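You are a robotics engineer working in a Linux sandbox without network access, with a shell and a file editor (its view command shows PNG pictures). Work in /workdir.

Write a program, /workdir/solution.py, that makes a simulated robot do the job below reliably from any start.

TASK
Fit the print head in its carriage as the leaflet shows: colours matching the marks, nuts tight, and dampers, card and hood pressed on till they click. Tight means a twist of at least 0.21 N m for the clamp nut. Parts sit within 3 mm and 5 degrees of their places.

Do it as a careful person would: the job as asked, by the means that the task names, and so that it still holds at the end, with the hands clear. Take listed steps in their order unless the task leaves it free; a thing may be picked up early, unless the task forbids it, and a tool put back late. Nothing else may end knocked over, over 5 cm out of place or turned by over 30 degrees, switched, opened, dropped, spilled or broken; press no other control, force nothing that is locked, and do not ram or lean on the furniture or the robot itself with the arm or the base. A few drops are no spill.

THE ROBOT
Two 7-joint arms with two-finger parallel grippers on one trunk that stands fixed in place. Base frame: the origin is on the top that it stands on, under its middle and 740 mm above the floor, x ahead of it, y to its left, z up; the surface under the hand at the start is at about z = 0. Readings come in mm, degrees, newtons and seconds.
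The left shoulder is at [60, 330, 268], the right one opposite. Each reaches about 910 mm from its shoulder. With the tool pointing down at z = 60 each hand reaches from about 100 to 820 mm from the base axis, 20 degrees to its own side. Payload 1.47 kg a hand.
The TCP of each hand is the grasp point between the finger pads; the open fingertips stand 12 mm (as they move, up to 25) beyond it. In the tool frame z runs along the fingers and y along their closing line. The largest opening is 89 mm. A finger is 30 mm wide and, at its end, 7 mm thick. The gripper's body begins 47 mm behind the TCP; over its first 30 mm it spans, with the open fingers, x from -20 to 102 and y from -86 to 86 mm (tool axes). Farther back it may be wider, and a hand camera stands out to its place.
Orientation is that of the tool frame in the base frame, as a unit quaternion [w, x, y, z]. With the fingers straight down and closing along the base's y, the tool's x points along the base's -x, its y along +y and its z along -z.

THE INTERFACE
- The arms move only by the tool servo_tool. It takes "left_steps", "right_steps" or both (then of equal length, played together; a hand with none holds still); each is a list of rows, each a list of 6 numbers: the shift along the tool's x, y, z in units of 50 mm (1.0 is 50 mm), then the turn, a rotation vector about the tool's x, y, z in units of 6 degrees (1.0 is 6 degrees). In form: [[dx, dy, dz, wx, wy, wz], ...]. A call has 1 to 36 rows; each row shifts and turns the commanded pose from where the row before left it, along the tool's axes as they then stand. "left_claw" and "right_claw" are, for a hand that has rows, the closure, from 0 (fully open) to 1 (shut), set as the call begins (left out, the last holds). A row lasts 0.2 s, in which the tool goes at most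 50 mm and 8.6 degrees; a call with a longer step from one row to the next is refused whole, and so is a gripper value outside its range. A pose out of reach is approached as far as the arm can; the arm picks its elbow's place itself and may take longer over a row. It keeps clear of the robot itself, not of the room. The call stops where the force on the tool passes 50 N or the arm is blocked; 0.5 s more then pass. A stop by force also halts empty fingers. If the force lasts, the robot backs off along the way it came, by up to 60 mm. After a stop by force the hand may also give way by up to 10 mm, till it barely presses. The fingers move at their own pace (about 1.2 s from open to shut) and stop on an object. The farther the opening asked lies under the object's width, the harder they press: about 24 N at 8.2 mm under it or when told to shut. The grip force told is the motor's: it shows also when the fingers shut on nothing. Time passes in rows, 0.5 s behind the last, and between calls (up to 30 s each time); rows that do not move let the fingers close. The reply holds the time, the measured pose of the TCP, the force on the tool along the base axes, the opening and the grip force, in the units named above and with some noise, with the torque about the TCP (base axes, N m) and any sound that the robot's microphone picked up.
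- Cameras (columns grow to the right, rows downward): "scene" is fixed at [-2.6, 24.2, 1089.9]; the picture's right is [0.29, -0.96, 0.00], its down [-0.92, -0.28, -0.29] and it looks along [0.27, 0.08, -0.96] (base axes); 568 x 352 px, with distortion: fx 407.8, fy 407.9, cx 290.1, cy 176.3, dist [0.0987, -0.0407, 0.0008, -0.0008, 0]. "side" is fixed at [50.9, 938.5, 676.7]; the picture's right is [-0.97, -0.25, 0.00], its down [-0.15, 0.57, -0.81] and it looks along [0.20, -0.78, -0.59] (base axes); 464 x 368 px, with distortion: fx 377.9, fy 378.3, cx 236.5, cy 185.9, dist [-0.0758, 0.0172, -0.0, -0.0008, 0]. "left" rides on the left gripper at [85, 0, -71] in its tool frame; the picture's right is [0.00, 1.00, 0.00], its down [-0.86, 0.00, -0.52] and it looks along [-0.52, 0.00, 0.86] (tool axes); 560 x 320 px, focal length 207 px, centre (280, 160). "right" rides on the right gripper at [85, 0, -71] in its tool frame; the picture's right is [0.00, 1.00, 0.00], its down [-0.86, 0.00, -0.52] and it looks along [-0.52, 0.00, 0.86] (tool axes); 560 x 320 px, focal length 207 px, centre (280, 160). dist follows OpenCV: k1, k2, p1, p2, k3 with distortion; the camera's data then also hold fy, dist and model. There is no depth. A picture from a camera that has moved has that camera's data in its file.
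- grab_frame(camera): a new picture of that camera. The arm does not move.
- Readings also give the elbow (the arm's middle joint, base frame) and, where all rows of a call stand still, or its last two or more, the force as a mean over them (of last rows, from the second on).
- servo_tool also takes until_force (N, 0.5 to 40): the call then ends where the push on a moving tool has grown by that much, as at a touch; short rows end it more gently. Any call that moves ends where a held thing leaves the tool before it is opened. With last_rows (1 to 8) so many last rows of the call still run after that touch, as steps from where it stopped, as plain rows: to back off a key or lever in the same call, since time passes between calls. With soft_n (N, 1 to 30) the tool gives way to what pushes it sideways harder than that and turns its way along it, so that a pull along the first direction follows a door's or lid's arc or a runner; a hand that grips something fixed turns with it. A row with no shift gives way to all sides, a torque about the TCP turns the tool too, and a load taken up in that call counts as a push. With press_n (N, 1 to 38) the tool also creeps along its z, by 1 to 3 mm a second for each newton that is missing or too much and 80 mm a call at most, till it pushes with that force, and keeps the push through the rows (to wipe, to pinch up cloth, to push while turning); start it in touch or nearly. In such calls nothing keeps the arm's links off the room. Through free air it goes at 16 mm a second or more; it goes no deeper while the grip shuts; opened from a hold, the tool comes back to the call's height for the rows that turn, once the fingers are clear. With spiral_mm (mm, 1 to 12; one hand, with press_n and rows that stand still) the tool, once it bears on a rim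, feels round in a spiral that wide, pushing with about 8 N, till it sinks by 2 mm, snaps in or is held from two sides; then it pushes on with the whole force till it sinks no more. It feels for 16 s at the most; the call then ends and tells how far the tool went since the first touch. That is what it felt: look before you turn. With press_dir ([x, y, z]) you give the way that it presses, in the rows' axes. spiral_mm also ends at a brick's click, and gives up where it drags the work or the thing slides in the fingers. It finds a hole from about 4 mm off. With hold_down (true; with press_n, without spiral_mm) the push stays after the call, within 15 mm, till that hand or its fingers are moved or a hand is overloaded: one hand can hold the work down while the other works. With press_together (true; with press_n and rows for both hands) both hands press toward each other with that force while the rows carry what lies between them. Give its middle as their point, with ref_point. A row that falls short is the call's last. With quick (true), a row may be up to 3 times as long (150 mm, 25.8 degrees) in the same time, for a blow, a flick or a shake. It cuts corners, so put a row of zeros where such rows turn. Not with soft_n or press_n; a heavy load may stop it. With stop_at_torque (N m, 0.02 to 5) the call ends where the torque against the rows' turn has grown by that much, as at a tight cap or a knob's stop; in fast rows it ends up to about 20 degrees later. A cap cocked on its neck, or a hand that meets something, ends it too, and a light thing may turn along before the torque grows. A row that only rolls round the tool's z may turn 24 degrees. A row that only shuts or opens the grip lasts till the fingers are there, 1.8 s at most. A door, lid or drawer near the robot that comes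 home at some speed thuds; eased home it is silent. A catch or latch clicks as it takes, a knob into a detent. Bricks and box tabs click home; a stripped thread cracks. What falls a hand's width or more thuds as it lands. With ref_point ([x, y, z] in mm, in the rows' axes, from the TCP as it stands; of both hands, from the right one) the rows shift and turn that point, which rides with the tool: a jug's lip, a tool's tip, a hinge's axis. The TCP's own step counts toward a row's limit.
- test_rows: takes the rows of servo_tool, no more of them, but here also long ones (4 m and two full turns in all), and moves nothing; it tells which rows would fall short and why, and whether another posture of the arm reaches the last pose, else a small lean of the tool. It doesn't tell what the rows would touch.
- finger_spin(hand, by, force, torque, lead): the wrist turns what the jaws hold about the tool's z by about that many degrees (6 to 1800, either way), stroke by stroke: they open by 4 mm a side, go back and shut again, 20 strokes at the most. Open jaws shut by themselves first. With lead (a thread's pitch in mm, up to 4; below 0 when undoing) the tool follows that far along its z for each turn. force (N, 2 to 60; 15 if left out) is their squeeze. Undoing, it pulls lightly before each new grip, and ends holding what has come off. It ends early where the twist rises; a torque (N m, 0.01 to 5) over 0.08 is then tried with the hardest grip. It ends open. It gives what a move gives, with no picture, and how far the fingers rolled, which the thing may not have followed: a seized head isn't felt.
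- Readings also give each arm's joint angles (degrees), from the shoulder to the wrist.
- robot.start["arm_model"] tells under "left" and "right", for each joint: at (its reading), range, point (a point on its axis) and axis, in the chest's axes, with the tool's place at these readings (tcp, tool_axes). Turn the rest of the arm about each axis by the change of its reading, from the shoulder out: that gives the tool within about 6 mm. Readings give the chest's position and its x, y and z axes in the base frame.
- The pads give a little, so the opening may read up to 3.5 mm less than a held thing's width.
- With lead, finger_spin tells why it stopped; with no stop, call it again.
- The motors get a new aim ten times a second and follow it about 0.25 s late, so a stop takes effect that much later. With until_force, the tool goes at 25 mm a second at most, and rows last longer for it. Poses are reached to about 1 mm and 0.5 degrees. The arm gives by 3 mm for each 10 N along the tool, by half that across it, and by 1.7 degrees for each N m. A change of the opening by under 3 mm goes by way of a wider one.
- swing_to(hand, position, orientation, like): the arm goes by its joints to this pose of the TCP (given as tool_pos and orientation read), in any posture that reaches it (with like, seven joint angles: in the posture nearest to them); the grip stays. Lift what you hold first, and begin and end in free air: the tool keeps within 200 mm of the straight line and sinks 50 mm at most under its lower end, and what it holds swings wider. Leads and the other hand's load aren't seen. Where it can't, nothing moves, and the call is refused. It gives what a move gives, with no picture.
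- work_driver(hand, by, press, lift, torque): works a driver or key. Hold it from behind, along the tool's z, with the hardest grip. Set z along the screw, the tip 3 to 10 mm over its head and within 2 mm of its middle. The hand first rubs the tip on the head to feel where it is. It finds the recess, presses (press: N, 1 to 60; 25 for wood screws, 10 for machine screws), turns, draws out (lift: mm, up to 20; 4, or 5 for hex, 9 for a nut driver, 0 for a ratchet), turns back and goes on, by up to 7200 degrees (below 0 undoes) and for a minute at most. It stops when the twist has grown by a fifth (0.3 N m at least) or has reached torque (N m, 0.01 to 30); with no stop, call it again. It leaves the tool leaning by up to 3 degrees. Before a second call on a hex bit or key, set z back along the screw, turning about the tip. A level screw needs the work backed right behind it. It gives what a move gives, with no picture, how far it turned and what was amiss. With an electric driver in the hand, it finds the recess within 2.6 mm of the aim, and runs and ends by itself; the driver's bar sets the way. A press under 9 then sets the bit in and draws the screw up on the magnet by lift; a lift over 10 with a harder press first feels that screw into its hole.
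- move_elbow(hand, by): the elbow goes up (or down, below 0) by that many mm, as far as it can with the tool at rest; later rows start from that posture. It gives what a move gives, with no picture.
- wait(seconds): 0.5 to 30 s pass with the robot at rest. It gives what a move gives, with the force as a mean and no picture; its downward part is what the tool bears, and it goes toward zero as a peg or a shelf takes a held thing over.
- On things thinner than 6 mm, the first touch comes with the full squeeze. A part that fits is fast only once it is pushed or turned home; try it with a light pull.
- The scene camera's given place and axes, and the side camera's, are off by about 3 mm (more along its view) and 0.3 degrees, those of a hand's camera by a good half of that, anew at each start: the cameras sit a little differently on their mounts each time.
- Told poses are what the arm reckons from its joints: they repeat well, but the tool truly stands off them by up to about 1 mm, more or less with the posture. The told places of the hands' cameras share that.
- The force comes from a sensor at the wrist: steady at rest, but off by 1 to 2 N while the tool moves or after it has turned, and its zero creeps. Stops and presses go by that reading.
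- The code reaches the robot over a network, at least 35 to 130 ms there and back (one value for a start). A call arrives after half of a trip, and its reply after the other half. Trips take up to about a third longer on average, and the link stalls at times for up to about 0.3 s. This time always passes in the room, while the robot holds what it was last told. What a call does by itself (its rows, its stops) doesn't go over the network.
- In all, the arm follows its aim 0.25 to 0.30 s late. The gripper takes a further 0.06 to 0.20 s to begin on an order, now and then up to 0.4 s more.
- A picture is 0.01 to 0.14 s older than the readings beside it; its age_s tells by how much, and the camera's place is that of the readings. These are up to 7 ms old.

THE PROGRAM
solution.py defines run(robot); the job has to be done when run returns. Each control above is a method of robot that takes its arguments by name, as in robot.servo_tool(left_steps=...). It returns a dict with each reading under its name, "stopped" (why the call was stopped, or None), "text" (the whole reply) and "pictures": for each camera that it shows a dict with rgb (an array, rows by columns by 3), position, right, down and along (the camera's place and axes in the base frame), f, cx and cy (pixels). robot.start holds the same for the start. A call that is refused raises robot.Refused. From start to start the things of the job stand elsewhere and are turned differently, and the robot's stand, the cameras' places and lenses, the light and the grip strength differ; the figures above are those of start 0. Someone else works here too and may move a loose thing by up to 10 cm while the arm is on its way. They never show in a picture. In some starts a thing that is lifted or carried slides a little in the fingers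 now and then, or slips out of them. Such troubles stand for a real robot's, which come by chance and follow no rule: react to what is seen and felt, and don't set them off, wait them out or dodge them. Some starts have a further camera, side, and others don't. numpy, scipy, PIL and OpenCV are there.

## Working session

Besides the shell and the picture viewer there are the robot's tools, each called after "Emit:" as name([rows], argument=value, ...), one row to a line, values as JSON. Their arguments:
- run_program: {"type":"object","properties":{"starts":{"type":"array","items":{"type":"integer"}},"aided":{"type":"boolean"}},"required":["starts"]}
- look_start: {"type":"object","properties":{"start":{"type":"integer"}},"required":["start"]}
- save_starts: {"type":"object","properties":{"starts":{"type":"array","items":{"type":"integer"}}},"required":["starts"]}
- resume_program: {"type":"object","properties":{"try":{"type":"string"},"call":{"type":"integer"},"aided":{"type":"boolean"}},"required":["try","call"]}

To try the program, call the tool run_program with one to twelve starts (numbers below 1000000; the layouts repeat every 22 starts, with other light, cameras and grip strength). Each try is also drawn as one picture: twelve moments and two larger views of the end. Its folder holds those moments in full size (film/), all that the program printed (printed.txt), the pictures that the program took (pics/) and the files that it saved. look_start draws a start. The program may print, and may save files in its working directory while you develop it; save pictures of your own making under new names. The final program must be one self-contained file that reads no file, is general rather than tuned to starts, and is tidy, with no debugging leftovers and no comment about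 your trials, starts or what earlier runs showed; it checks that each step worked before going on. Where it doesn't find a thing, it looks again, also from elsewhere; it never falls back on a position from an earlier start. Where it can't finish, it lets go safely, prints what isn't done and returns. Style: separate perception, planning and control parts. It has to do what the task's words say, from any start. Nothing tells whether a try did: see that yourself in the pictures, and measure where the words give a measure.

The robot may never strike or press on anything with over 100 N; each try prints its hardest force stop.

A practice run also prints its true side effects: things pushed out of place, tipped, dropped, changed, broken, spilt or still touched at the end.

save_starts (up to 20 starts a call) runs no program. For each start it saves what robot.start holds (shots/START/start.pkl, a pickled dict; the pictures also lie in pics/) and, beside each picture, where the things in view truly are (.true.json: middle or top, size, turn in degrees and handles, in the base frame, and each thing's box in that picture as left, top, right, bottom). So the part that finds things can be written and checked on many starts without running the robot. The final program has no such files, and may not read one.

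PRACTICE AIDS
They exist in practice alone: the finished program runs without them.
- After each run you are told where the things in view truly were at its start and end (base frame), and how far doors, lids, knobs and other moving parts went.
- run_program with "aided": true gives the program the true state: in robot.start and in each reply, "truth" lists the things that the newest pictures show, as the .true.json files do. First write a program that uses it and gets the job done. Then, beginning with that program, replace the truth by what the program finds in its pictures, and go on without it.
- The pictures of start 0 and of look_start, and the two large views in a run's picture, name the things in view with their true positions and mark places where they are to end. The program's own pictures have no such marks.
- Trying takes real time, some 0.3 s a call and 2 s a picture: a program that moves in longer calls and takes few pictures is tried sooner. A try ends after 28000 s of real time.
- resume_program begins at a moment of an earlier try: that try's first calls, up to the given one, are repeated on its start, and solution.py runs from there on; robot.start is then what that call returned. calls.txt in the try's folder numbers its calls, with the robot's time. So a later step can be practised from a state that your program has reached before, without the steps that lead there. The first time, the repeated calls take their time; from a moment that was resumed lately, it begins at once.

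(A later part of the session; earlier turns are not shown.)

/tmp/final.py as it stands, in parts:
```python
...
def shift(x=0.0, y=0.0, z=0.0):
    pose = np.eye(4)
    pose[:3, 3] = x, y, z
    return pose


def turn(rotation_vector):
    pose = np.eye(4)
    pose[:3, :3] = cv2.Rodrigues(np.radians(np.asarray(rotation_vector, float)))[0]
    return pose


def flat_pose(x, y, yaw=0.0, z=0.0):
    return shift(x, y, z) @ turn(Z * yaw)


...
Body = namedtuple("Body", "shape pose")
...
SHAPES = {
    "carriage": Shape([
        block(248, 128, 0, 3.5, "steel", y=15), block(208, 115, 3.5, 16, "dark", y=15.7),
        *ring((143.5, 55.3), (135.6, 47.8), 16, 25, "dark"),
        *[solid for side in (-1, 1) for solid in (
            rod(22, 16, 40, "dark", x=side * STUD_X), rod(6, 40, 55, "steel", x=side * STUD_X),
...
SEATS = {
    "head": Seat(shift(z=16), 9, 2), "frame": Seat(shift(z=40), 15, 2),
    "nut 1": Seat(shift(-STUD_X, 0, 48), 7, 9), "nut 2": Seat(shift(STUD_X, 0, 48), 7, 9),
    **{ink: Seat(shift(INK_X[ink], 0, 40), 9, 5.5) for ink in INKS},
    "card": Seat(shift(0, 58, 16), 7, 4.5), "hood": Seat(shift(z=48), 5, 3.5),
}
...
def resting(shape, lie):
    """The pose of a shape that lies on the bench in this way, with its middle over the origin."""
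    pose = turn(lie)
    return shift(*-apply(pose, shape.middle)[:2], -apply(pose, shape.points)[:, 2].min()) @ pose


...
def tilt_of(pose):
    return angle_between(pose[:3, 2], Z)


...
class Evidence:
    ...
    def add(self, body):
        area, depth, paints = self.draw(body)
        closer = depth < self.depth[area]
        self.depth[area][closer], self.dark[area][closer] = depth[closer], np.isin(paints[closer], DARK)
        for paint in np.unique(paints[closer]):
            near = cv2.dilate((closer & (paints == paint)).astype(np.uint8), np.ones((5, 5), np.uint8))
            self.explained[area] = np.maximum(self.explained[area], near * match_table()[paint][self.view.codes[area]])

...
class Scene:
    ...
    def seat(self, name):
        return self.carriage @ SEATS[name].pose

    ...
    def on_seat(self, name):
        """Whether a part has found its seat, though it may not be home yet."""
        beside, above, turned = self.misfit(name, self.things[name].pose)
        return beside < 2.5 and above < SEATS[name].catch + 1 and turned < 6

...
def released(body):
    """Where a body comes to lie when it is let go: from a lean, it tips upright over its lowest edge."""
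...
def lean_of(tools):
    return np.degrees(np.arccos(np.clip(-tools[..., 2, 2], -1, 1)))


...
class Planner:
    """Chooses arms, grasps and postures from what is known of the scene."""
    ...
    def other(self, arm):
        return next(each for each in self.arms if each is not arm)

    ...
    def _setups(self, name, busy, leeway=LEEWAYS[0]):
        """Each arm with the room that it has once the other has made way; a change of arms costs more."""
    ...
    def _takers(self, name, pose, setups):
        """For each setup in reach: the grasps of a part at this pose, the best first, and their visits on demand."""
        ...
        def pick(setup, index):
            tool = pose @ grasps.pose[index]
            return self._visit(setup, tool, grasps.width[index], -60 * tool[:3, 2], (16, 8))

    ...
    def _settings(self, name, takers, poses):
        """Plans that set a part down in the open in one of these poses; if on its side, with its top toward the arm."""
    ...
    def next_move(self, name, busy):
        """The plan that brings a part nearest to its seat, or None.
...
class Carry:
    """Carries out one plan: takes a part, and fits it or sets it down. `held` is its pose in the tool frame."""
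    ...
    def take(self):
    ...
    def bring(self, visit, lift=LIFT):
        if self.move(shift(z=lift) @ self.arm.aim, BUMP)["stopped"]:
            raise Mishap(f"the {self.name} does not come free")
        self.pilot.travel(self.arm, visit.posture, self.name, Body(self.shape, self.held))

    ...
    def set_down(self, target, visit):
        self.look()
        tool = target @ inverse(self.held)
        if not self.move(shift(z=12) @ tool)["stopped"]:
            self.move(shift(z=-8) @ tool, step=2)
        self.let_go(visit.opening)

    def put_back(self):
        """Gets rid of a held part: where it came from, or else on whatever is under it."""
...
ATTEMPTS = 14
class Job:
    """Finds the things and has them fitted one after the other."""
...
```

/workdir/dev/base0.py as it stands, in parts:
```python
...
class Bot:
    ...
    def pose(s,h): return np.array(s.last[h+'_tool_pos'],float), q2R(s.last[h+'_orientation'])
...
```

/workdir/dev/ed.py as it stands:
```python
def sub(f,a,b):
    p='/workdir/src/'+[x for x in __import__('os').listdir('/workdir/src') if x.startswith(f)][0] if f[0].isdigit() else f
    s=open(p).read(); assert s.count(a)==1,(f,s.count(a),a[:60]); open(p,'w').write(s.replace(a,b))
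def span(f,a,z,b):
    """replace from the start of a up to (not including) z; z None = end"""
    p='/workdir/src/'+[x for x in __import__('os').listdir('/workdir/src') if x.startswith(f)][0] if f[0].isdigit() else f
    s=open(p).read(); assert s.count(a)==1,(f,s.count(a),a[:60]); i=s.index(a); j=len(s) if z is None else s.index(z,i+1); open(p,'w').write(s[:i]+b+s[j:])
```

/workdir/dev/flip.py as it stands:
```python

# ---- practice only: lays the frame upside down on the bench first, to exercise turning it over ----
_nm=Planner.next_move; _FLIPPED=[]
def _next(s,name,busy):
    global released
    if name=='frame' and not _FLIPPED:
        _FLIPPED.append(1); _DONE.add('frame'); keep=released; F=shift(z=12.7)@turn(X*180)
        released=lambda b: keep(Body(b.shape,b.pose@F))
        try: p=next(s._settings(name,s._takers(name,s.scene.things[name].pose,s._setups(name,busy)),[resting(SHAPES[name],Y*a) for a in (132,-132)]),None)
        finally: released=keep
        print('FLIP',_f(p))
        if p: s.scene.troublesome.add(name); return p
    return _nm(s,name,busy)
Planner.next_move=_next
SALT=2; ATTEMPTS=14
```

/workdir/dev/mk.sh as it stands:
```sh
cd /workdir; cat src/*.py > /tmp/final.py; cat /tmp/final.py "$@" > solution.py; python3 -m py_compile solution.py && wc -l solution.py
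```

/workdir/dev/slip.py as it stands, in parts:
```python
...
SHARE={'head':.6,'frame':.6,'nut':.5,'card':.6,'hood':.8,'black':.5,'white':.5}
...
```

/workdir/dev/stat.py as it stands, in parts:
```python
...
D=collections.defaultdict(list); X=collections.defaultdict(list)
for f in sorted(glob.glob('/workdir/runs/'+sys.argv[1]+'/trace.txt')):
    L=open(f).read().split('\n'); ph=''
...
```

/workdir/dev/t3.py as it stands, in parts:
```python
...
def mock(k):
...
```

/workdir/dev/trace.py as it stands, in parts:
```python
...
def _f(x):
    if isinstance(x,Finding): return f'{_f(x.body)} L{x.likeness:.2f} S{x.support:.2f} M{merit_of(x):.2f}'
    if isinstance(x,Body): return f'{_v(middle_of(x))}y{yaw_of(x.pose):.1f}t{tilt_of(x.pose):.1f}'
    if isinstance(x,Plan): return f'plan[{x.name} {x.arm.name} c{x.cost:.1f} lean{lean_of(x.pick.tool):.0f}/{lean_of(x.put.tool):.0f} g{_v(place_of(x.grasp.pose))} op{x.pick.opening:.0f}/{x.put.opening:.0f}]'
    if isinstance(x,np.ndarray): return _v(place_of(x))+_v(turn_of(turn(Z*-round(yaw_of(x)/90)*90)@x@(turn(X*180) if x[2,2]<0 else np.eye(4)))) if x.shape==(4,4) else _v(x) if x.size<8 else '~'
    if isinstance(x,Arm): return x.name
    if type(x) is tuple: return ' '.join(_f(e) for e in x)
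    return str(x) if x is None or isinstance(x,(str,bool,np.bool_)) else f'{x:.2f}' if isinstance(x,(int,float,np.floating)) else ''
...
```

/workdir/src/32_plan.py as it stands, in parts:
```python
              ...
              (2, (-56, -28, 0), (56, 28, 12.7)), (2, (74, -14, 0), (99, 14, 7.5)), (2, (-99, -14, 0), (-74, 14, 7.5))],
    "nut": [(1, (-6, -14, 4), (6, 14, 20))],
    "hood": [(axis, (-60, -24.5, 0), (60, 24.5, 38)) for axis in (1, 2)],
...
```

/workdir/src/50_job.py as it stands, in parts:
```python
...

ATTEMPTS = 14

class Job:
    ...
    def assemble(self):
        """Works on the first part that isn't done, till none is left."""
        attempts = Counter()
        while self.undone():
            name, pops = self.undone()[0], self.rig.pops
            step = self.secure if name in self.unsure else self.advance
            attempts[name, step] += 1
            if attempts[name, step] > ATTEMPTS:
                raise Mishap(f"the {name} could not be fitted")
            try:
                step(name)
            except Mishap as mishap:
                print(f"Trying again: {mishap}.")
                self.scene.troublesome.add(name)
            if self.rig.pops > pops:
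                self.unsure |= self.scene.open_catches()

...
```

```bash
cd /workdir && for f in runs/01[3-8]_*/trace.txt; do awk -v f=$f '/> advance/{n=$3" "$4} /!!/{print f, n, substr($0,1,110)}' $f; done | sed 's/runs\///; s/\/trace.txt//' | grep -v "no way to take\|not to be found" | cut -c1-150 | head -70
```

```text
013_start45 nut 1   !! take Mishap the fingers missed the nut 1
013_start45 hood    !! find_anywhere TypeError cannot unpack non-iterable int object
013_start49 white    !! line_up Mishap the white is crooked in the fingers
013_start50 hood    !! take Mishap the hood is not where it was
013_start55 frame    !! travel swing_to was refused: it found no way there; nothing moved
013_start55 nut 1   !! finish Mishap the nut 1 is not fast
013_start55 black    !! travel swing_to was refused: it found no way there; nothing moved
013_start55 card    !! travel swing_to was refused: it found no way there; nothing moved
013_start57 nut 2   !! travel swing_to was refused: it found no way there; nothing moved
013_start58 nut 1  !! travel swing_to was refused: it found no way there; nothing moved
013_start58 nut 1  !! travel swing_to was refused: it found no way there; nothing moved
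013_start58 magenta    !! travel there is no free way
013_start58 magenta    !! travel there is no free way
013_start58 magenta    !! travel there is no free way
013_start58 magenta    !! travel there is no free way
013_start58 magenta    !! travel there is no free way
013_start59 white    !! travel swing_to was refused: it found no way there; nothing moved
013_start61 black    !! travel swing_to was refused: it found no way there; nothing moved
013_start61 black    !! travel swing_to was refused: it found no way there; nothing moved
013_start61 black    !! travel swing_to was refused: it found no way there; nothing moved
013_start61 black    !! travel swing_to was refused: it found no way there; nothing moved
013_start61 black    !! travel swing_to was refused: it found no way there; nothing moved
013_start63 nut 2   !! take Mishap the fingers missed the nut 2
013_start63 white    !! take Mishap the white is not where it was
013_start63 white    !! travel there is no free way
013_start63 white    !! travel there is no free way
013_start64 head    !! travel there is no free way
013_start64 head    !! travel there is no free way
013_start64 head    !! travel there is no free way
013_start64 head    !! travel there is no free way
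013_start64 head    !! travel there is no free way
014_start47 frame    !! take Mishap the frame is out of reach that way
014_start47 frame    !! take Mishap the frame is out of reach that way
014_start51 nut 2   !! take Mishap the nut 2 is not where it was
014_start54 head    !! line_up Mishap the head is crooked in the fingers
014_start54 nut 2   !! take Mishap the fingers missed the nut 2
014_start54 white   !! travel a swing was stopped: stopped (left hand): the held thing left the tool; the commanded pose is now t
014_start60 frame   !! travel a swing was stopped: stopped (left hand): the held thing left the tool; the commanded pose is now t
014_start60 frame   !! travel a swing was stopped: stopped (left hand): the held thing left the tool; the commanded pose is now t
014_start67 white    !! take Mishap the white is not where it was
014_start67 white    !! take Mishap the white is not where it was
014_start67 white    !! take Mishap the white is not where it was
014_start67 white    !! take Mishap the white is not where it was
014_start67 white    !! take Mishap the white is not where it was
014_start74 cyan    !! travel there is no free way
014_start79 nut 1   !! line_up Mishap the nut 1 is crooked in the fingers
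014_start79 yellow     !! travel there is no free way
014_start80 white    !! take Mishap the white is out of reach that way
014_start80 white    !! take Mishap the white is out of reach that way
014_start80 white    !! take Mishap the white is out of reach that way
014_start80 white    !! take Mishap the white is out of reach that way
014_start80 white    !! take Mishap the white is out of reach that way
015_start102 frame    !! take Mishap the frame is not where it was
015_start102 white    !! take Mishap the white is out of reach that way
015_start102 white    !! take Mishap the white is out of reach that way
015_start106 head    !! take Mishap the head is not where it was
015_start107 frame   !! travel a swing was stopped: stopped (left hand): the held thing left the tool; the commanded pose is now t
015_start107 black   !! travel a swing was stopped: stopped (right hand): the held thing left the tool; the commanded pose is now 
015_start107 hood    !! take Mishap the hood is not where it was
015_start88 white    !! line_up Mishap the white is crooked in the fingers
015_start99 cyan   !! bring Mishap the cyan has left the fingers
015_start99 card   !! travel a swing was stopped: stopped (right hand): the held thing left the tool; the commanded pose is now 
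016_start105 head    !! take Mishap the head is not where it was
016_start108 yellow   !! travel a swing was stopped: stopped (right hand): the held thing left the tool; the commanded pose is now 
016_start92 nut 2   !! take Mishap the fingers missed the nut 2
016_start94 head    !! take Mishap the fingers met something on the way to the head
016_start95 yellow   !! travel swing_to was refused: it found no way there; nothing moved
016_start95 yellow    !! travel swing_to was refused: it found no way there; nothing moved
016_start98 head    !! line_up Mishap the head is crooked in the fingers
016_start98 frame    !! take Mishap the fingers met something on the way to the frame
```

```bash
cd /workdir && export OMP_NUM_THREADS=1 OPENBLAS_NUM_THREADS=1; grep "TRUE nut" runs/020_start7/trace.txt | head -3; cat dev/t20.py; python3 - <<'E'
exec(open('dev/ed.py').read())
sub('32','"nut": [(1, (-6, -14, 4), (6, 14, 20))],','"nut": [(1, (-6, -14, 4), (6, 14, 20)), (2, (-7, -7, 0), (7, 7, 19))],')
E
cat > dev/t29.py <<'E'
import sys; sys.argv=['x','0/1']
exec(open('/workdir/dev/dplan.py').read().split("if __name__=='__main__':\n  for c")[0])
for yaw in (-4,30,60,90,176):
    sc,arms=mock(7)
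    for m in ('head','frame'): sc.things[m]=Body(SHAPES[m],sc.seat(m)); sc.fitted.add(m)
    n='nut 1'; sc.things[n]=Body(SHAPES['nut'],flat_pose(143,325,yaw)@resting(SHAPES['nut'],(90,0,0))); P=Planner(sc,arms); busy=arms[0]; out=[]; t=time.process_time()
    for i in range(4):
        p=P.next_move(n,busy)
        if p is None: out.append('FAIL'); break
        busy=p.arm; P.other(busy).posture=p.parking; busy.posture=p.put.posture; b=Body(sc.things[p.name].shape,p.target); sc.things[p.name]=b if p.target[2,2]>.99 else released(b); out.append(f'{p.arm.name} {p.name[:2]}{p.cost:.0f}/{tilt_of(p.target):.0f} w{p.grasp.width}')
        if sc.on_seat(n): break
    print(yaw,out,round(time.process_time()-t))
E
python3 dev/t29.py
```

```text
  TRUE nut 1 (145.0,324.6,12.7)y-124.5t46.7 (143,325,13)y-4t46 (179,182,10)y-73t0
  TRUE nut 1 (144.7,324.9,12.8)y-126.1t44.2 (143,325,13)y-4t46 (179,182,10)y-73t0
  TRUE nut 1 (145.0,324.7,12.8)y-124.8t45.8 (143,325,13)y-4t46 (179,182,10)y-73t0
exec(open('/workdir/dev/t3.py').read().split("if __name")[0])
sc,arms=mock(2); sc.things['head']=Body(SHAPES['head'],sc.seat('head')); sc.fitted.add('head'); sc.note_footing([a.linkage.foot for a in arms])
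def pic(n):
    f=glob.glob(f'/workdir/runs/018_start1696/pics/{n}_*.json')[0]
    p=json.load(open(f)); p['rgb']=cv2.imread(f[:-4]+'png')[:,:,::-1]
    v=View(p); cam=np.eye(4); cam[:3,:3]=np.c_[Y,unit(np.array([-.86,0,-.52])),CAMERA_AIM]; cam[:3,3]=CAMERA_PLACE
    return v if 'scene' in f else View(p,'right',robot=hand_bodies(v.told@inverse(cam),WIDEST))
e=Eyes.__new__(Eyes); e.scene=sc; e.phantoms=[]; sc.troublesome.add('frame'); sc.drops['frame']=apply(sc.carriage,(-20,-30,80))
def show(f): print(middle_of(f.body),'yaw %.0f tilt %.0f L%.2f S%.2f M%.2f'%(yaw_of(f.body.pose),tilt_of(f.body.pose),f.likeness,f.support,merit_of(f)))
_ex=examine
def examine(*a):
    t=time.time(); f=_ex(*a); print('   ex %.1fs'%(time.time()-t),end=' '); show(f); return f
for ns in ((112,115),(119,123,124),(128,132,133),(140,143),(149,153,154)):
    sc.things.pop('frame',0); t=time.time(); f=e._find('frame',e._evidence([pic(n) for n in ns])); print(ns,'%.1fs'%(time.time()-t),end=' '); show(f)
    sc.things['frame']=f.body
    for ms in ((158,161),(165,168)):
        if not e.examine('frame',[pic(n) for n in ms]): break
    else:
        P=Planner(sc,arms); t=time.time(); p=P.next_move('frame',arms[1]); print('   plan',p and (p.cost,p.arm.name,place_of(p.grasp.pose)),time.time()-t)
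-4 ['right nu21/90 w19', 'left nu22/0 w28', 'left nu5/0 w28'] 14
30 ['FAIL'] 20
60 ['right nu26/0 w28', 'right nu4/0 w28'] 12
90 ['right nu20/0 w28', 'right nu4/0 w28'] 2
176 ['right nu23/90 w19', 'left nu20/0 w28', 'left nu5/0 w28'] 14
```

```bash
cd /workdir && export OMP_NUM_THREADS=1 OPENBLAS_NUM_THREADS=1; python3 - <<'E'
exec(open('dev/ed.py').read())
sub('50','ATTEMPTS = 14','ATTEMPTS = 16  # For each part; one that begins with a search counts for three.')
sub('50','attempts[name, step] += 1\n','attempts[name, step] += 1 if name in self.scene.things else 3\n')
sub('dev/flip.py','for a in (132,-132)','for a in (121,-121)')
sub('dev/flip.py','SALT=2; ATTEMPTS=14','SALT=3; SHARE.update(head=0,nut=0); SEATS0=dict(SEATS); Job.undone=lambda s:[n for n in ("head","frame") if n not in s.scene.fitted]')
E
cat > dev/t30.py <<'E'
import sys; sys.argv=['x','0/1']
exec(open('/workdir/dev/dplan.py').read().split("if __name__=='__main__':\n  for c")[0])
keep=released; F=shift(z=12.7)@turn(X*180); released=lambda b: keep(Body(b.shape,b.pose@F))
for k in (0,2,4,7,11,12,21):
    sc,arms=mock(k); sc.things['head']=Body(SHAPES['head'],sc.seat('head')); s=Planner(sc,arms); name='frame'
    p=next(s._settings(name,s._takers(name,s.scene.things[name].pose,s._setups(name,arms[0])),[resting(SHAPES[name],Y*a) for a in (121,-121)]),None); print(k,p and (p.cost,lean_of(p.pick.tool),lean_of(p.put.tool)))
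E
python3 dev/t30.py
```

```text
0 None
2 None
4 None
7 None
11 None
12 None
21 None
```

```bash
cd /workdir && export OMP_NUM_THREADS=1 OPENBLAS_NUM_THREADS=1; sed -i 's/\[resting(SHAPES\[name\],Y\*a) for a in (121,-121)\]/[shift(z=12)@resting(SHAPES[name],Y*a) for a in (112,-112)]/' dev/t30.py dev/flip.py; python3 dev/t30.py; sh dev/mk.sh dev/trace.py dev/slip.py dev/flip.py
```

```text
0 None
2 None
4 None
7 None
11 None
12 None
21 None
2425 solution.py
```

```bash
cd /workdir && export OMP_NUM_THREADS=1 OPENBLAS_NUM_THREADS=1; cat > dev/flip.py <<'E'

# ---- practice only: lays the frame upside down on the bench, to exercise turning it over ----
_as=Job.assemble
def _assemble(j):
    global released
    _as(j); s=j.planner; name='frame'; keep=released; F=shift(z=12.7)@turn(X*180)
    for i in range(2):
        released=lambda b: keep(Body(b.shape,b.pose@F)); s.scene.fitted.remove(name)
        ps=list(itertools.islice(s._settings(name,s._takers(name,s.scene.things[name].pose,s._setups(name,j.pilot.busy)),[resting(SHAPES[name],Y*a) for a in (125,-125)]),1+7*i))
        released=keep; p=ps[-1] if ps else None; print('FLIP',_f(p))
        if p:
            c=Carry(p,j.pilot,j.eyes)
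            try: c.take(); c.bring(p.put); c.set_down(p.target,p.put)
            except Mishap as e: print('sabotage:',e)
            c.put_back()
        s.scene.troublesome.add(name); _as(j)
Job.assemble=_assemble
SALT=3; SHARE.update(head=0,frame=0); Job.undone=lambda s:[n for n in ("head","frame") if n not in s.scene.fitted]
E
sed -i 's/shift(z=12)@resting(SHAPES\[name\],Y\*a) for a in (112,-112)/resting(SHAPES[name],Y*a) for a in (125,-125)/; s/s=Planner(sc,arms); name/sc.things["frame"]=Body(SHAPES["frame"],sc.seat("frame")); s=Planner(sc,arms); name/' dev/t30.py; python3 dev/t30.py; sh dev/mk.sh dev/trace.py dev/slip.py dev/flip.py
```

```text
0 (np.float64(18.13595991265308), np.float64(59.99999999999999), np.float64(65.00000000000001))
2 (np.float64(18.56743059407463), np.float64(59.99999999999999), np.float64(65.00000000000001))
4 (np.float64(16.86803034131058), np.float64(45.0), np.float64(80.00000000000001))
7 (np.float64(16.608990961049546), np.float64(59.99999999999999), np.float64(65.00000000000001))
11 (np.float64(15.565238972629059), np.float64(59.99999999999999), np.float64(65.00000000000001))
12 (np.float64(16.32450556400682), np.float64(59.99999999999999), np.float64(65.00000000000001))
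21 (np.float64(18.566029498999768), np.float64(59.99999999999999), np.float64(65.00000000000001))
2428 solution.py
```

Emit:
run_program(starts=[0,2,7,11,12,21], aided=true)

```text
start 0: the program ran to its end; ended at 499 s after 277 calls; force stops 0; side effects: ph board was pushed out of place; picture: runs/021_start0/film.png
truly, at the start (base frame, mm): print head middle [212.0, 418.0, 17.0], turned 77.0 degrees; clamp frame middle [463.0, 281.0, 7.0], turned -81.0 degrees; clamp nut middle [197.0, 96.0, 10.0], turned -7.0 degrees; clamp nut middle [454.0, -87.0, 10.0], turned 122.0 degrees; black damper middle [252.0, 146.0, 20.0], turned -139.0 degrees; cyan damper middle [498.0, -191.0, 20.0], turned -12.0 degrees; magenta damper middle [444.0, 65.0, 20.0], turned -96.0 degrees; yellow damper middle [147.0, 260.0, 20.0], turned -108.0 degrees; white damper middle [434.0, -251.0, 20.0], turned 48.0 degrees; driver card middle [470.0, -19.0, 23.0], turned 8.0 degrees; damper hood middle [389.0, 517.0, 19.0], turned 92.0 degrees; print head leaflet middle [642.0, 110.0, 133.0], turned -93.0 degrees; peg board middle [365.0, -55.0, 8.0], turned -90.0 degrees
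truly, at the end (base frame, mm): print head middle [340.0, 219.0, 33.0], turned -90.0 degrees; clamp frame middle [341.0, 220.0, 47.0], turned 90.0 degrees; clamp nut middle [197.0, 96.0, 10.0], turned -7.0 degrees; clamp nut middle [454.0, -87.0, 10.0], turned 122.0 degrees; black damper middle [252.0, 146.0, 20.0], turned -139.0 degrees; cyan damper middle [498.0, -191.0, 20.0], turned -12.0 degrees; magenta damper middle [442.0, 72.0, 20.0], turned -99.0 degrees; yellow damper middle [147.0, 260.0, 20.0], turned -108.0 degrees; white damper middle [434.0, -251.0, 20.0], turned 48.0 degrees; driver card middle [470.0, -19.0, 23.0], turned 8.0 degrees; damper hood middle [389.0, 517.0, 19.0], turned 92.0 degrees; peg board middle [312.0, -72.0, 8.0], turned -65.0 degrees
FLIP plan[frame left c16.6 lean60/65 g(52.6,0.0,17.9) op72/68]
FLIP plan[frame left c18.6 lean60/65 g(-52.6,0.0,17.9) op72/68]
All parts are fitted.
heard 
mishaps 0 real 610 cpu 93

start 2: the program ran to its end; ended at 521 s after 285 calls; force stops 0; side effects: none; picture: runs/021_start2/film.png
truly, at the start (base frame, mm): print head middle [132.0, -135.0, 17.0], turned 57.0 degrees; clamp frame middle [181.0, 143.0, 7.0], turned -112.0 degrees; clamp nut middle [763.0, -354.0, 10.0], turned 156.0 degrees; clamp nut middle [323.0, -286.0, 10.0], turned -114.0 degrees; black damper middle [515.0, -286.0, 20.0], turned 136.0 degrees; cyan damper middle [471.0, -111.0, 20.0], turned 38.0 degrees; magenta damper middle [540.0, -310.0, 7.0], turned 46.0 degrees; yellow damper middle [563.0, -295.0, 20.0], turned 46.0 degrees; white damper middle [576.0, -387.0, 15.0], turned 117.0 degrees; driver card middle [549.0, -171.0, 23.0], turned 38.0 degrees; damper hood middle [350.0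, 93.0, 19.0], turned -143.0 degrees; print head leaflet middle [658.0, -22.0, 133.0], turned -44.0 degrees; peg board middle [530.0, -429.0, 8.0], turned -63.0 degrees
truly, at the end (base frame, mm): print head middle [368.0, -170.0, 33.0], turned -45.0 degrees; clamp frame middle [368.0, -169.0, 47.0], turned -45.0 degrees; clamp nut middle [763.0, -354.0, 10.0], turned 156.0 degrees; clamp nut middle [323.0, -286.0, 10.0], turned -114.0 degrees; black damper middle [515.0, -286.0, 20.0], turned 136.0 degrees; cyan damper middle [471.0, -111.0, 20.0], turned 38.0 degrees; magenta damper middle [540.0, -310.0, 7.0], turned 46.0 degrees; yellow damper middle [563.0, -295.0, 20.0], turned 46.0 degrees; white damper middle [576.0, -387.0, 15.0], turned 117.0 degrees; driver card middle [549.0, -171.0, 23.0], turned 38.0 degrees; damper hood middle [350.0, 93.0, 19.0], turned -143.0 degrees
FLIP plan[frame right c18.6 lean60/65 g(52.6,0.0,17.9) op72/68]
FLIP plan[frame right c15.8 lean60/65 g(52.6,0.0,17.9) op72/68]
All parts are fitted.
heard 
mishaps 0 real 671 cpu 98

start 7: the program ran to its end; ended at 551 s after 305 calls; force stops 0; side effects: none; picture: runs/021_start7/film.png
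truly, at the start (base frame, mm): print head middle [220.0, 384.0, 17.0], turned 53.0 degrees; clamp frame middle [255.0, 622.0, 7.0], turned 112.0 degrees; clamp nut middle [213.0, 247.0, 10.0], turned 111.0 degrees; clamp nut middle [233.0, 193.0, 10.0], turned 25.0 degrees; black damper middle [230.0, 61.0, 20.0], turned 167.0 degrees; cyan damper middle [453.0, 379.0, 20.0], turned 116.0 degrees; magenta damper middle [511.0, -211.0, 20.0], turned 97.0 degrees; yellow damper middle [453.0, 95.0, 7.0], turned 161.0 degrees; white damper middle [485.0, 75.0, 20.0], turned -103.0 degrees; driver card middle [181.0, 100.0, 23.0], turned -128.0 degrees; damper hood middle [468.0, 481.0, 19.0], turned -60.0 degrees; peg board middle [365.0, -55.0, 8.0], turned -90.0 degrees; print head leaflet middle [638.0, 96.0, 133.0], turned -86.0 degrees
truly, at the end (base frame, mm): print head middle [340.0, 220.0, 33.0], turned -90.0 degrees; clamp frame middle [340.0, 220.0, 47.0], turned 90.0 degrees; clamp nut middle [213.0, 247.0, 10.0], turned 111.0 degrees; clamp nut middle [233.0, 193.0, 10.0], turned 25.0 degrees; black damper middle [230.0, 61.0, 20.0], turned 167.0 degrees; cyan damper middle [453.0, 379.0, 20.0], turned 116.0 degrees; magenta damper middle [511.0, -211.0, 20.0], turned 97.0 degrees; yellow damper middle [453.0, 95.0, 7.0], turned 161.0 degrees; white damper middle [485.0, 75.0, 20.0], turned -103.0 degrees; driver card middle [181.0, 100.0, 23.0], turned -128.0 degrees; damper hood middle [468.0, 481.0, 19.0], turned -60.0 degrees; peg board middle [365.0, -55.0, 8.0], turned -90.0 degrees
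Trying again: the frame has left the fingers.
FLIP plan[frame left c15.8 lean60/65 g(52.6,0.0,17.9) op72/68]
FLIP plan[frame left c15.8 lean60/65 g(52.6,0.0,17.9) op72/68]
All parts are fitted.
heard 
mishaps 1 real 673 cpu 100

start 11: the program ran to its end; ended at 609 s after 332 calls; force stops 0; side effects: none; picture: runs/021_start11/film.png
truly, at the start (base frame, mm): print head middle [365.0, 289.0, 17.0], turned -12.0 degrees; clamp frame middle [173.0, 217.0, 7.0], turned 93.0 degrees; clamp nut middle [405.0, 17.0, 10.0], turned 127.0 degrees; clamp nut middle [379.0, -33.0, 10.0], turned -135.0 degrees; black damper middle [217.0, -117.0, 20.0], turned 40.0 degrees; cyan damper middle [169.0, 25.0, 20.0], turned -126.0 degrees; magenta damper middle [351.0, -82.0, 20.0], turned 154.0 degrees; yellow damper middle [95.0, 123.0, 20.0], turned -23.0 degrees; white damper middle [108.0, -2.0, 20.0], turned -142.0 degrees; driver card middle [-53.0, -118.0, 23.0], turned 116.0 degrees; damper hood middle [556.0, 198.0, 19.0], turned 61.0 degrees; print head leaflet middle [502.0, -133.0, 133.0], turned -139.0 degrees
truly, at the end (base frame, mm): print head middle [326.0, 127.0, 33.0], turned -135.0 degrees; clamp frame middle [326.0, 128.0, 47.0], turned -135.0 degrees; clamp nut middle [405.0, 17.0, 10.0], turned 127.0 degrees; clamp nut middle [379.0, -33.0, 10.0], turned -135.0 degrees; black damper middle [217.0, -117.0, 20.0], turned 40.0 degrees; cyan damper middle [169.0, 25.0, 20.0], turned -126.0 degrees; magenta damper middle [351.0, -82.0, 20.0], turned 154.0 degrees; yellow damper middle [95.0, 123.0, 20.0], turned -23.0 degrees; white damper middle [108.0, -2.0, 20.0], turned -142.0 degrees; driver card middle [-53.0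, -118.0, 23.0], turned 116.0 degrees; damper hood middle [556.0, 198.0, 19.0], turned 61.0 degrees; print head leaflet middle [502.0, -133.0, 133.0], turned -139.0 degrees; peg board middle [149.0, -85.0, 8.0], turned -135.0 degrees
FLIP plan[frame left c18.6 lean60/65 g(52.6,0.0,17.9) op72/68]
Trying again: a swing was stopped: stopped (left hand): the held thing left the tool; the commanded pose is now the measured one.
FLIP plan[frame left c17.6 lean45/80 g(-57.2,0.0,15.7) op72/68]
All parts are fitted.
heard 
mishaps 1 real 785 cpu 112

start 12: the program ran to its end; ended at 558 s after 311 calls; force stops 0; side effects: none; picture: runs/021_start12/film.png
truly, at the start (base frame, mm): print head middle [115.0, 169.0, 17.0], turned 95.0 degrees; clamp frame middle [280.0, 484.0, 7.0], turned -113.0 degrees; clamp nut middle [461.0, -201.0, 10.0], turned -32.0 degrees; clamp nut middle [418.0, 92.0, 10.0], turned -2.0 degrees; black damper middle [296.0, -296.0, 20.0], turned 13.0 degrees; cyan damper middle [219.0, 298.0, 20.0], turned 141.0 degrees; magenta damper middle [112.0, -156.0, 20.0], turned 104.0 degrees; yellow damper middle [453.0, 45.0, 20.0], turned 161.0 degrees; white damper middle [180.0, 102.0, 20.0], turned -157.0 degrees; driver card middle [246.0, -114.0, 23.0], turned 95.0 degrees; damper hood middle [398.0, 486.0, 19.0], turned -94.0 degrees; print head leaflet middle [586.0, 150.0, 133.0], turned -90.0 degrees; peg board middle [315.0, -105.0, 8.0], turned -90.0 degrees
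truly, at the end (base frame, mm): print head middle [291.0, 170.0, 33.0], turned -90.0 degrees; clamp frame middle [291.0, 169.0, 47.0], turned -90.0 degrees; clamp nut middle [461.0, -201.0, 10.0], turned -32.0 degrees; clamp nut middle [418.0, 92.0, 10.0], turned -2.0 degrees; black damper middle [296.0, -296.0, 20.0], turned 13.0 degrees; cyan damper middle [219.0, 298.0, 20.0], turned 141.0 degrees; magenta damper middle [112.0, -156.0, 20.0], turned 104.0 degrees; yellow damper middle [453.0, 45.0, 20.0], turned 161.0 degrees; white damper middle [180.0, 102.0, 20.0], turned -157.0 degrees; driver card middle [246.0, -114.0, 23.0], turned 95.0 degrees; damper hood middle [398.0, 486.0, 19.0], turned -94.0 degrees; peg board middle [315.0, -105.0, 8.0], turned -90.0 degrees
FLIP plan[frame left c16.3 lean60/65 g(-52.6,0.0,17.9) op72/68]
FLIP plan[frame left c17.9 lean45/80 g(-57.2,0.0,15.7) op72/68]
All parts are fitted.
heard 
mishaps 0 real 710 cpu 110

start 21: the program ran to its end; ended at 657 s after 358 calls; force stops 0; side effects: none; picture: runs/021_start21/film.png
truly, at the start (base frame, mm): print head middle [180.0, -84.0, 17.0], turned 107.0 degrees; clamp frame middle [138.0, 136.0, 7.0], turned 1.0 degrees; clamp nut middle [553.0, -164.0, 10.0], turned -125.0 degrees; clamp nut middle [434.0, -425.0, 10.0], turned 108.0 degrees; black damper middle [273.0, -333.0, 20.0], turned -7.0 degrees; cyan damper middle [631.0, -283.0, 20.0], turned 168.0 degrees; magenta damper middle [650.0, -320.0, 20.0], turned 143.0 degrees; yellow damper middle [486.0, -114.0, 20.0], turned -130.0 degrees; white damper middle [610.0, -482.0, 20.0], turned 8.0 degrees; driver card middle [511.0, -371.0, 23.0], turned 132.0 degrees; damper hood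 middle [247.0, -254.0, 19.0], turned 33.0 degrees; print head leaflet middle [649.0, -61.0, 133.0], turned -42.0 degrees; peg board middle [580.0, -346.0, 8.0], turned -45.0 degrees
truly, at the end (base frame, mm): print head middle [368.0, -169.0, 33.0], turned -45.0 degrees; clamp frame middle [368.0, -169.0, 47.0], turned 135.0 degrees; clamp nut middle [553.0, -164.0, 10.0], turned -125.0 degrees; clamp nut middle [434.0, -425.0, 10.0], turned 108.0 degrees; black damper middle [273.0, -333.0, 20.0], turned -7.0 degrees; cyan damper middle [631.0, -283.0, 20.0], turned 168.0 degrees; magenta damper middle [650.0, -320.0, 20.0], turned 143.0 degrees; yellow damper middle [486.0, -114.0, 20.0], turned -130.0 degrees; white damper middle [610.0, -482.0, 20.0], turned 8.0 degrees; driver card middle [511.0, -371.0, 23.0], turned 132.0 degrees; damper hood middle [247.0, -254.0, 19.0], turned 33.0 degrees
Trying again: the fingers missed the frame.
FLIP plan[frame right c15.6 lean60/65 g(-52.6,0.0,17.9) op72/68]
FLIP plan[frame right c22.2 lean60/65 g(-52.6,0.0,17.9) op72/68]
All parts are fitted.
heard 
mishaps 1 real 826 cpu 128
```

```bash
cd /workdir && for s in 0 2 7 11 12 21; do echo == $s; grep "TRUE\|next_move frame\|!!\|thud" runs/021_start$s/trace.txt | cut -c1-130 | grep -v "c[0-9]\.[0-9] lean0/0" ; done; n=$(grep -n "> set_down" runs/021_start0/trace.txt | cut -d: -f1); for i in $n; do sed -n "$((i-4)),$((i+8))p" runs/021_start0/trace.txt | grep "swing\|servo" | cut -c1-150; echo; done
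```

```text
== 0
  TRUE frame (223.0,-72.1,6.4)y-134.9t180.0 (223,-72,7)y45t180
 = next_move frame plan[frame left c20.7 lean60/72 g(-50.6,0.0,-13.9) op72/68] 
  TRUE frame (224.0,-70.9,6.4)y-134.9t0.0 (224,-71,7)y45t0
  TRUE frame (223.7,-161.9,8.3)y-134.3t178.2 (223,-162,8)y46t178
 = next_move frame plan[frame left c17.2 lean58/72 g(-52.6,0.0,-10.4) op72/68] 
  TRUE frame (196.5,-145.4,6.4)y0.2t0.0 (196,-146,7)y0t0
== 2
  TRUE frame (377.8,-565.5,6.4)y-45.0t180.0 (378,-564,7)y-45t180
 = next_move frame plan[frame right c32.2 lean45/87 g(63.6,0.0,-14.6) op72/68] 
  TRUE frame (366.0,-571.7,6.4)y-89.1t0.0 (366,-570,7)y-89t0
  TRUE frame (339.2,-451.5,6.4)y44.6t180.0 (339,-450,7)y45t180
 = next_move frame plan[frame right c19.0 lean60/72 g(50.6,0.0,-13.9) op72/68] 
  TRUE frame (363.7,-570.7,6.4)y89.1t0.0 (364,-570,7)y-91t0
== 7
 !! bring Mishap the frame has left the fingers
  TRUE frame (254.4,621.2,6.4)y-67.1t0.0 (255,621,7)y113t0
  TRUE frame (289.3,616.5,6.4)y45.2t180.0 (289,617,7)y-135t180
 = next_move frame plan[frame left c19.4 lean60/72 g(50.6,0.0,-13.9) op72/68] 
  TRUE frame (281.1,609.4,6.4)y45.4t0.0 (281,610,7)y-135t0
  TRUE frame (178.1,615.1,6.4)y90.7t180.0 (178,615,7)y-89t180
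 = next_move frame plan[frame left c18.3 lean60/72 g(50.6,0.0,-13.9) op72/68] 
  TRUE frame (280.2,608.2,6.4)y45.2t0.0 (280,608,7)y-135t0
== 11
  TRUE frame (353.4,344.0,6.4)y-179.5t180.0 (353,344,7)y0t180
 = next_move frame plan[frame left c19.4 lean60/72 g(-50.6,0.0,-13.9) op72/68] 
  TRUE frame (345.6,343.7,6.4)y180.0t0.0 (346,343,7)y0t0
 !! travel a swing was stopped: stopped (left hand): the held thing left the tool; the commanded pose is now the measured one
  TRUE frame (338.3,194.5,33.9)y-173.6t36.3 (338,194,34)y6t37
 = next_move frame plan[frame left c15.2 lean36/0 g(-50.0,0.0,22.8) op72/68] 
  TRUE frame (-104.8,97.5,6.4)y-45.0t180.0 (-106,98,7)y135t180
 = next_move frame plan[frame left c18.5 lean60/72 g(-50.6,0.0,-13.9) op72/68] 
  TRUE frame (350.3,344.2,6.4)y180.0t0.0 (350,344,7)y0t0
== 12
  TRUE frame (298.4,478.8,6.4)y90.2t180.0 (298,478,7)y-90t180
 = next_move frame plan[frame left c18.4 lean60/72 g(50.6,0.0,-13.9) op72/68] 
  TRUE frame (299.7,475.8,6.4)y-89.8t0.0 (299,476,7)y-90t0
  TRUE frame (329.2,397.2,6.4)y90.2t180.0 (329,397,7)y-90t180
  TRUE frame (298.5,457.9,6.4)y90.0t180.0
 = next_move frame plan[frame left c30.4 lean45/87 g(63.6,0.0,-14.6) op72/68] 
  TRUE frame (298.9,475.8,6.4)y-89.2t0.0 (298,476,7)y-89t0
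== 21
  !! take Mishap the fingers missed the frame
  TRUE frame None (181,224,7)y5t0
  TRUE frame (182.6,224.8,6.4)y-174.8t0.0 (181,224,7)y5t0
  TRUE frame (384.2,-562.5,6.4)y138.3t180.0 (384,-562,7)y-42t180
 = next_move frame plan[frame right c32.3 lean45/87 g(-63.6,0.0,-14.6) op72/68] 
  TRUE frame (369.3,-568.9,6.4)y91.6t0.0 (369,-568,7)y-89t0
  TRUE frame (235.7,80.5,6.4)y-134.3t180.0 (235,80,7)y46t180
  TRUE frame (218.2,63.6,6.4)y-89.9t180.0 (217,63,7)y90t180
 = next_move frame plan[frame left c21.2 lean60/72 g(57.8,0.0,-13.4) op72/68] 
  TRUE frame (231.2,50.9,6.4)y135.6t0.0 (231,51,7)y136t0
#102 servo l {'until_force': 15.0} t172 p(340.2,167.7,112.5) F(0.1,0.0,-1.3) op56.0  H=55.0 held(11.3,-0.3,54.3)(0.0,59.9,-0.0)
#103 swing l  t176 p(185.1,236.6,292.5) F(0.1,0.2,-1.3) op56.0 q(38,-68,-0,152,-0,96,41)
#104 swing l  t178 p(238.2,-56.6,173.8) F(-0.2,0.4,-1.0) op56.0 q(16,6,22,136,66,73,40)
 #107 servo l {'until_force': 5.0} t183 p(237.6,-57.1,129.8) F(0.1,-0.3,-1.2) op56.0  H=56.5 held(11.3,-0.3,54.3)(0.0,59.9,-0.0)
 #108 servo l {'until_force': 5.0} t186 p(237.5,-57.4,111.2) F(0.7,0.9,1.4) op56.0  H=38.3 held(11.3,-0.3,54.3)(0.0,59.9,-0.0)
 #109 servo l {'left_claw': 0.24} t187 p(236.7,-57.5,110.6) F(0.3,0.1,0.0) op68.4 
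 #110 servo l {'until_force': 15.0} t190 p(275.7,-19.6,135.4) F(-0.3,0.0,-0.1) op68.4 

 #139 swing_to REFUSED it found no way there; nothing moved
 #140 swing l  t245 p(249.6,-43.1,158.4) F(0.2,-0.3,-1.2) op56.0 q(36,10,-3,135,67,78,-54)
 #141 swing l  t247 p(244.6,-49.9,158.1) F(0.2,0.0,-0.6) op56.0 q(36,13,-3,134,71,82,32)
  #144 servo l {'until_force': 5.0} t252 p(244.1,-50.6,112.6) F(0.3,0.0,-1.3) op56.0  H=44.4 held(13.3,0.1,50.2)(0.0,-59.9,0.1)
  #145 servo l {'until_force': 5.0} t254 p(243.6,-50.9,93.0) F(0.2,0.2,-0.3) op56.0  H=25.0 held(13.3,0.1,50.2)(0.0,-59.9,0.1)
  #146 servo l {'left_claw': 0.24} t256 p(244.5,-50.7,93.0) F(-0.2,0.2,-0.1) op68.4 
  #147 servo l {'until_force': 15.0} t259 p(284.4,-10.1,112.0) F(0.2,0.3,0.0) op68.4 

#196 servo l {'until_force': 15.0} t344 p(342.2,272.0,112.8) F(0.3,-0.1,-1.2) op56.0  H=54.9 held(10.9,-0.3,54.4)(-0.1,-60.1,-0.1)
#197 swing l  t350 p(238.1,-146.9,174.5) F(0.5,0.2,-1.0) op56.0 q(43,15,4,124,73,70,44)
 #200 servo l {'until_force': 5.0} t355 p(238.2,-147.1,130.0) F(-0.1,-0.1,-1.4) op56.0  H=57.2 held(10.9,-0.3,54.4)(-0.1,-60.1,-0.1)
 #201 servo l {'until_force': 5.0} t358 p(238.9,-146.4,111.4) F(1.0,0.8,2.5) op56.0  H=38.9 held(10.9,-0.3,54.4)(-0.1,-60.1,-0.1)
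 #202 servo l {'left_claw': 0.24} t359 p(238.0,-146.6,110.4) F(0.3,-0.3,0.3) op68.4 
 #203 servo l {'until_force': 15.0} t362 p(276.9,-108.3,136.4) F(0.1,0.3,-0.1) op68.4 

 #230 swing_to REFUSED it found no way there; nothing moved
 #231 swing l  t416 p(246.5,-165.0,135.4) F(0.0,-0.5,-1.0) op56.0 q(35,37,13,101,57,82,-50)
 #232 swing l  t419 p(228.5,-144.9,162.1) F(0.2,-0.2,-1.1) op56.0 q(45,47,4,79,47,108,41)
  #235 servo l {'until_force': 5.0} t423 p(227.4,-145.0,118.3) F(0.2,-0.2,-1.6) op56.0  H=45.9 held(17.6,-0.2,50.4)(0.0,-60.0,0.0)
  #236 servo l {'until_force': 5.0} t426 p(226.8,-144.9,98.3) F(-0.7,-0.5,0.2) op56.0  H=26.2 held(17.6,-0.2,50.4)(0.0,-60.0,0.0)
  #237 servo l {'left_claw': 0.24} t427 p(227.1,-144.8,98.4) F(-0.2,0.0,0.1) op68.4 
  #238 servo l {'until_force': 15.0} t430 p(284.1,-144.9,116.7) F(0.1,-0.2,0.1) op68.4 
```

View /workdir/runs/021_start0/film.png

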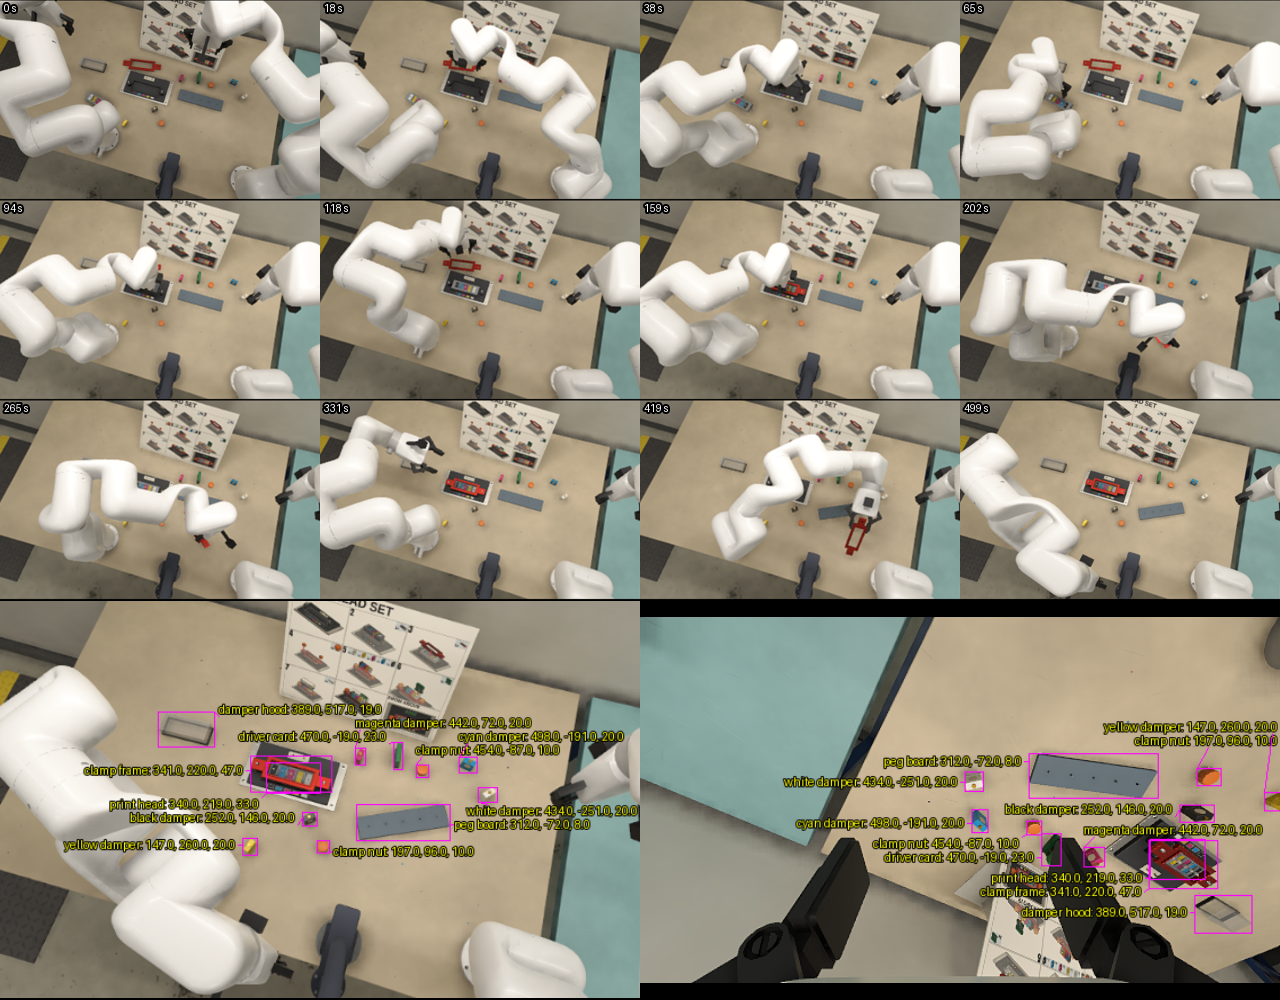

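```bash
cd /workdir && export OMP_NUM_THREADS=1; sed -n '/#180 /,/#230 /p' runs/021_start0/trace.txt | cut -c1-160 | grep -v judged | head -50; ls runs/021_start0/pics | sed -n '38,60p' | tr '\n' ' '
```

```text
  #180 servo l {'until_force': 5.0} t317 p(340.9,220.8,63.5) F(-0.5,0.2,1.1) op56.0  stopped in row 13 (left hand): TOUCH H=0.3 held(1.2,-0.1,23.2)(-0.0,0.3,0.0
 > finish 
  #181 servo l {'left_claw': 0.24} t318 p(340.9,220.8,63.4) F(-0.1,0.0,0.3) op68.4 
  #182 servo l {'until_force': 15.0} t322 p(340.1,220.7,123.9) F(-0.1,0.0,-0.5) op68.4 
  #184 pic left
  = follow frame (340.9,220.4,46.3)y-89.9t0.0 
> take 
 #185 servo l {'left_claw': 0.19} t328 p(340.0,220.8,123.6) F(-0.1,0.2,-0.5) op72.4 
 #186 swing l  t330 p(315.6,290.6,155.5) F(-0.2,0.1,-0.5) op72.4 q(-9,-21,1,150,22,72,-104)
 #187 swing l  t331 p(340.8,325.8,258.2) F(-0.2,0.1,-0.6) op72.4 q(-40,-16,2,141,44,99,-140)
 #188 swing l  t333 p(341.0,324.9,88.1) F(-0.2,0.2,-0.5) op72.4 q(-66,9,31,148,44,72,-156)
 #190 pic left
 = follow frame (341.6,219.5,46.3)y-90.0t0.0 
 #192 servo l {'until_force': 5.0} t338 p(342.5,272.6,58.0) F(-0.1,0.2,0.0) op72.4 
 #193 servo l {'left_claw': 1.0} t340 p(341.2,272.1,57.7) F(-3.2,0.0,1.0) op56.0 
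 #195 pic left
#196 servo l {'until_force': 15.0} t344 p(342.2,272.0,112.8) F(0.3,-0.1,-1.2) op56.0  H=54.9 held(10.9,-0.3,54.4)(-0.1,-60.1,-0.1)
#197 swing l  t350 p(238.1,-146.9,174.5) F(0.5,0.2,-1.0) op56.0 q(43,15,4,124,73,70,44)
= bring  None 
> set_down 
 #199 pic left
 = slid frame None 
 #200 servo l {'until_force': 5.0} t355 p(238.2,-147.1,130.0) F(-0.1,-0.1,-1.4) op56.0  H=57.2 held(10.9,-0.3,54.4)(-0.1,-60.1,-0.1)
 #201 servo l {'until_force': 5.0} t358 p(238.9,-146.4,111.4) F(1.0,0.8,2.5) op56.0  H=38.9 held(10.9,-0.3,54.4)(-0.1,-60.1,-0.1)
 #202 servo l {'left_claw': 0.24} t359 p(238.0,-146.6,110.4) F(0.3,-0.3,0.3) op68.4 
 #203 servo l {'until_force': 15.0} t362 p(276.9,-108.3,136.4) F(0.1,0.3,-0.1) op68.4 
> advance frame
 > locate frame
  #204 swing l  t365 p(292.8,140.6,326.4) F(0.0,0.2,-0.2) op68.4 q(41,-35,-1,132,-0,83,38)
  #205 swing l  t367 p(200.9,-191.2,174.9) F(0.1,-0.1,-0.1) op68.4 q(69,16,7,105,-2,59,-44)
  #206 servo l {'left_claw': 0.0} t369 p(201.9,-190.3,175.2) F(-0.1,0.2,0.0) op88.8 
  #208 pic left
  #209 swing l  t372 p(255.8,-169.4,165.4) F(0.0,0.4,0.0) op88.8 q(57,16,3,109,29,58,-16)
  #211 pic left
  #212 swing l  t376 p(191.5,-132.0,165.8) F(-0.1,0.3,0.0) op88.8 q(79,-5,-5,143,19,20,-124)
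  #214 pic left
  #215 swing l  t378 p(190.5,-132.1,201.4) F(-0.5,0.3,-0.1) op88.8 q(77,-9,-4,141,15,26,-119)
  #216 swing l  t383 p(304.5,-120.1,191.1) F(-0.2,0.4,0.2) op88.8 q(55,12,-3,110,28,65,68)
  #218 pic left
  = find_fallen frame (223.7,-161.9,7.9)y45.7t178.2 L0.90 S0.65 M0.63 [3s]
  = examine frame (223.7,-161.9,8.3)y45.7t178.2 L0.90 S0.65 M0.63 [4s]
  = find_fallen frame (223.7,-161.9,7.9)y-134.3t178.2 L0.90 S0.65 M0.63 [3s]
  = examine frame (223.7,-161.9,8.3)y-134.3t178.2 L0.90 S0.65 M0.63 [4s]
  TRUE frame (223.7,-161.9,8.3)y-134.3t178.2 (223,-162,8)y46t178
 = next_move frame plan[frame left c17.2 lean58/72 g(-52.6,0.0,-10.4) op72/68] 
 > take 
  #219 servo l {'left_claw': 0.19} t395 p(304.4,-120.1,191.1) F(-0.1,0.4,-0.2) op72.0 
  #220 swing l  t400 p(295.5,-88.5,92.5) F(-0.3,0.1,0.0) op72.0 q(18,25,22,124,60,60,-140)
  #221 swing l  t401 p(295.5,-88.5,58.3) F(-0.2,0.2,-0.1) op72.0 q(20,30,20,123,62,58,-144)
  #223 pic left
047_left.png 050_left.json 050_left.png 056_left.json 056_left.png 062_left.json 062_left.png 067_left.json 067_left.png 071_left.json 071_left.png 078_left.json 078_left.png 083_left.json 083_left.png 087_left.json 087_left.png 092_left.json 092_left.png 098_left.json 098_left.png 102_left.json 102_left.png 
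```

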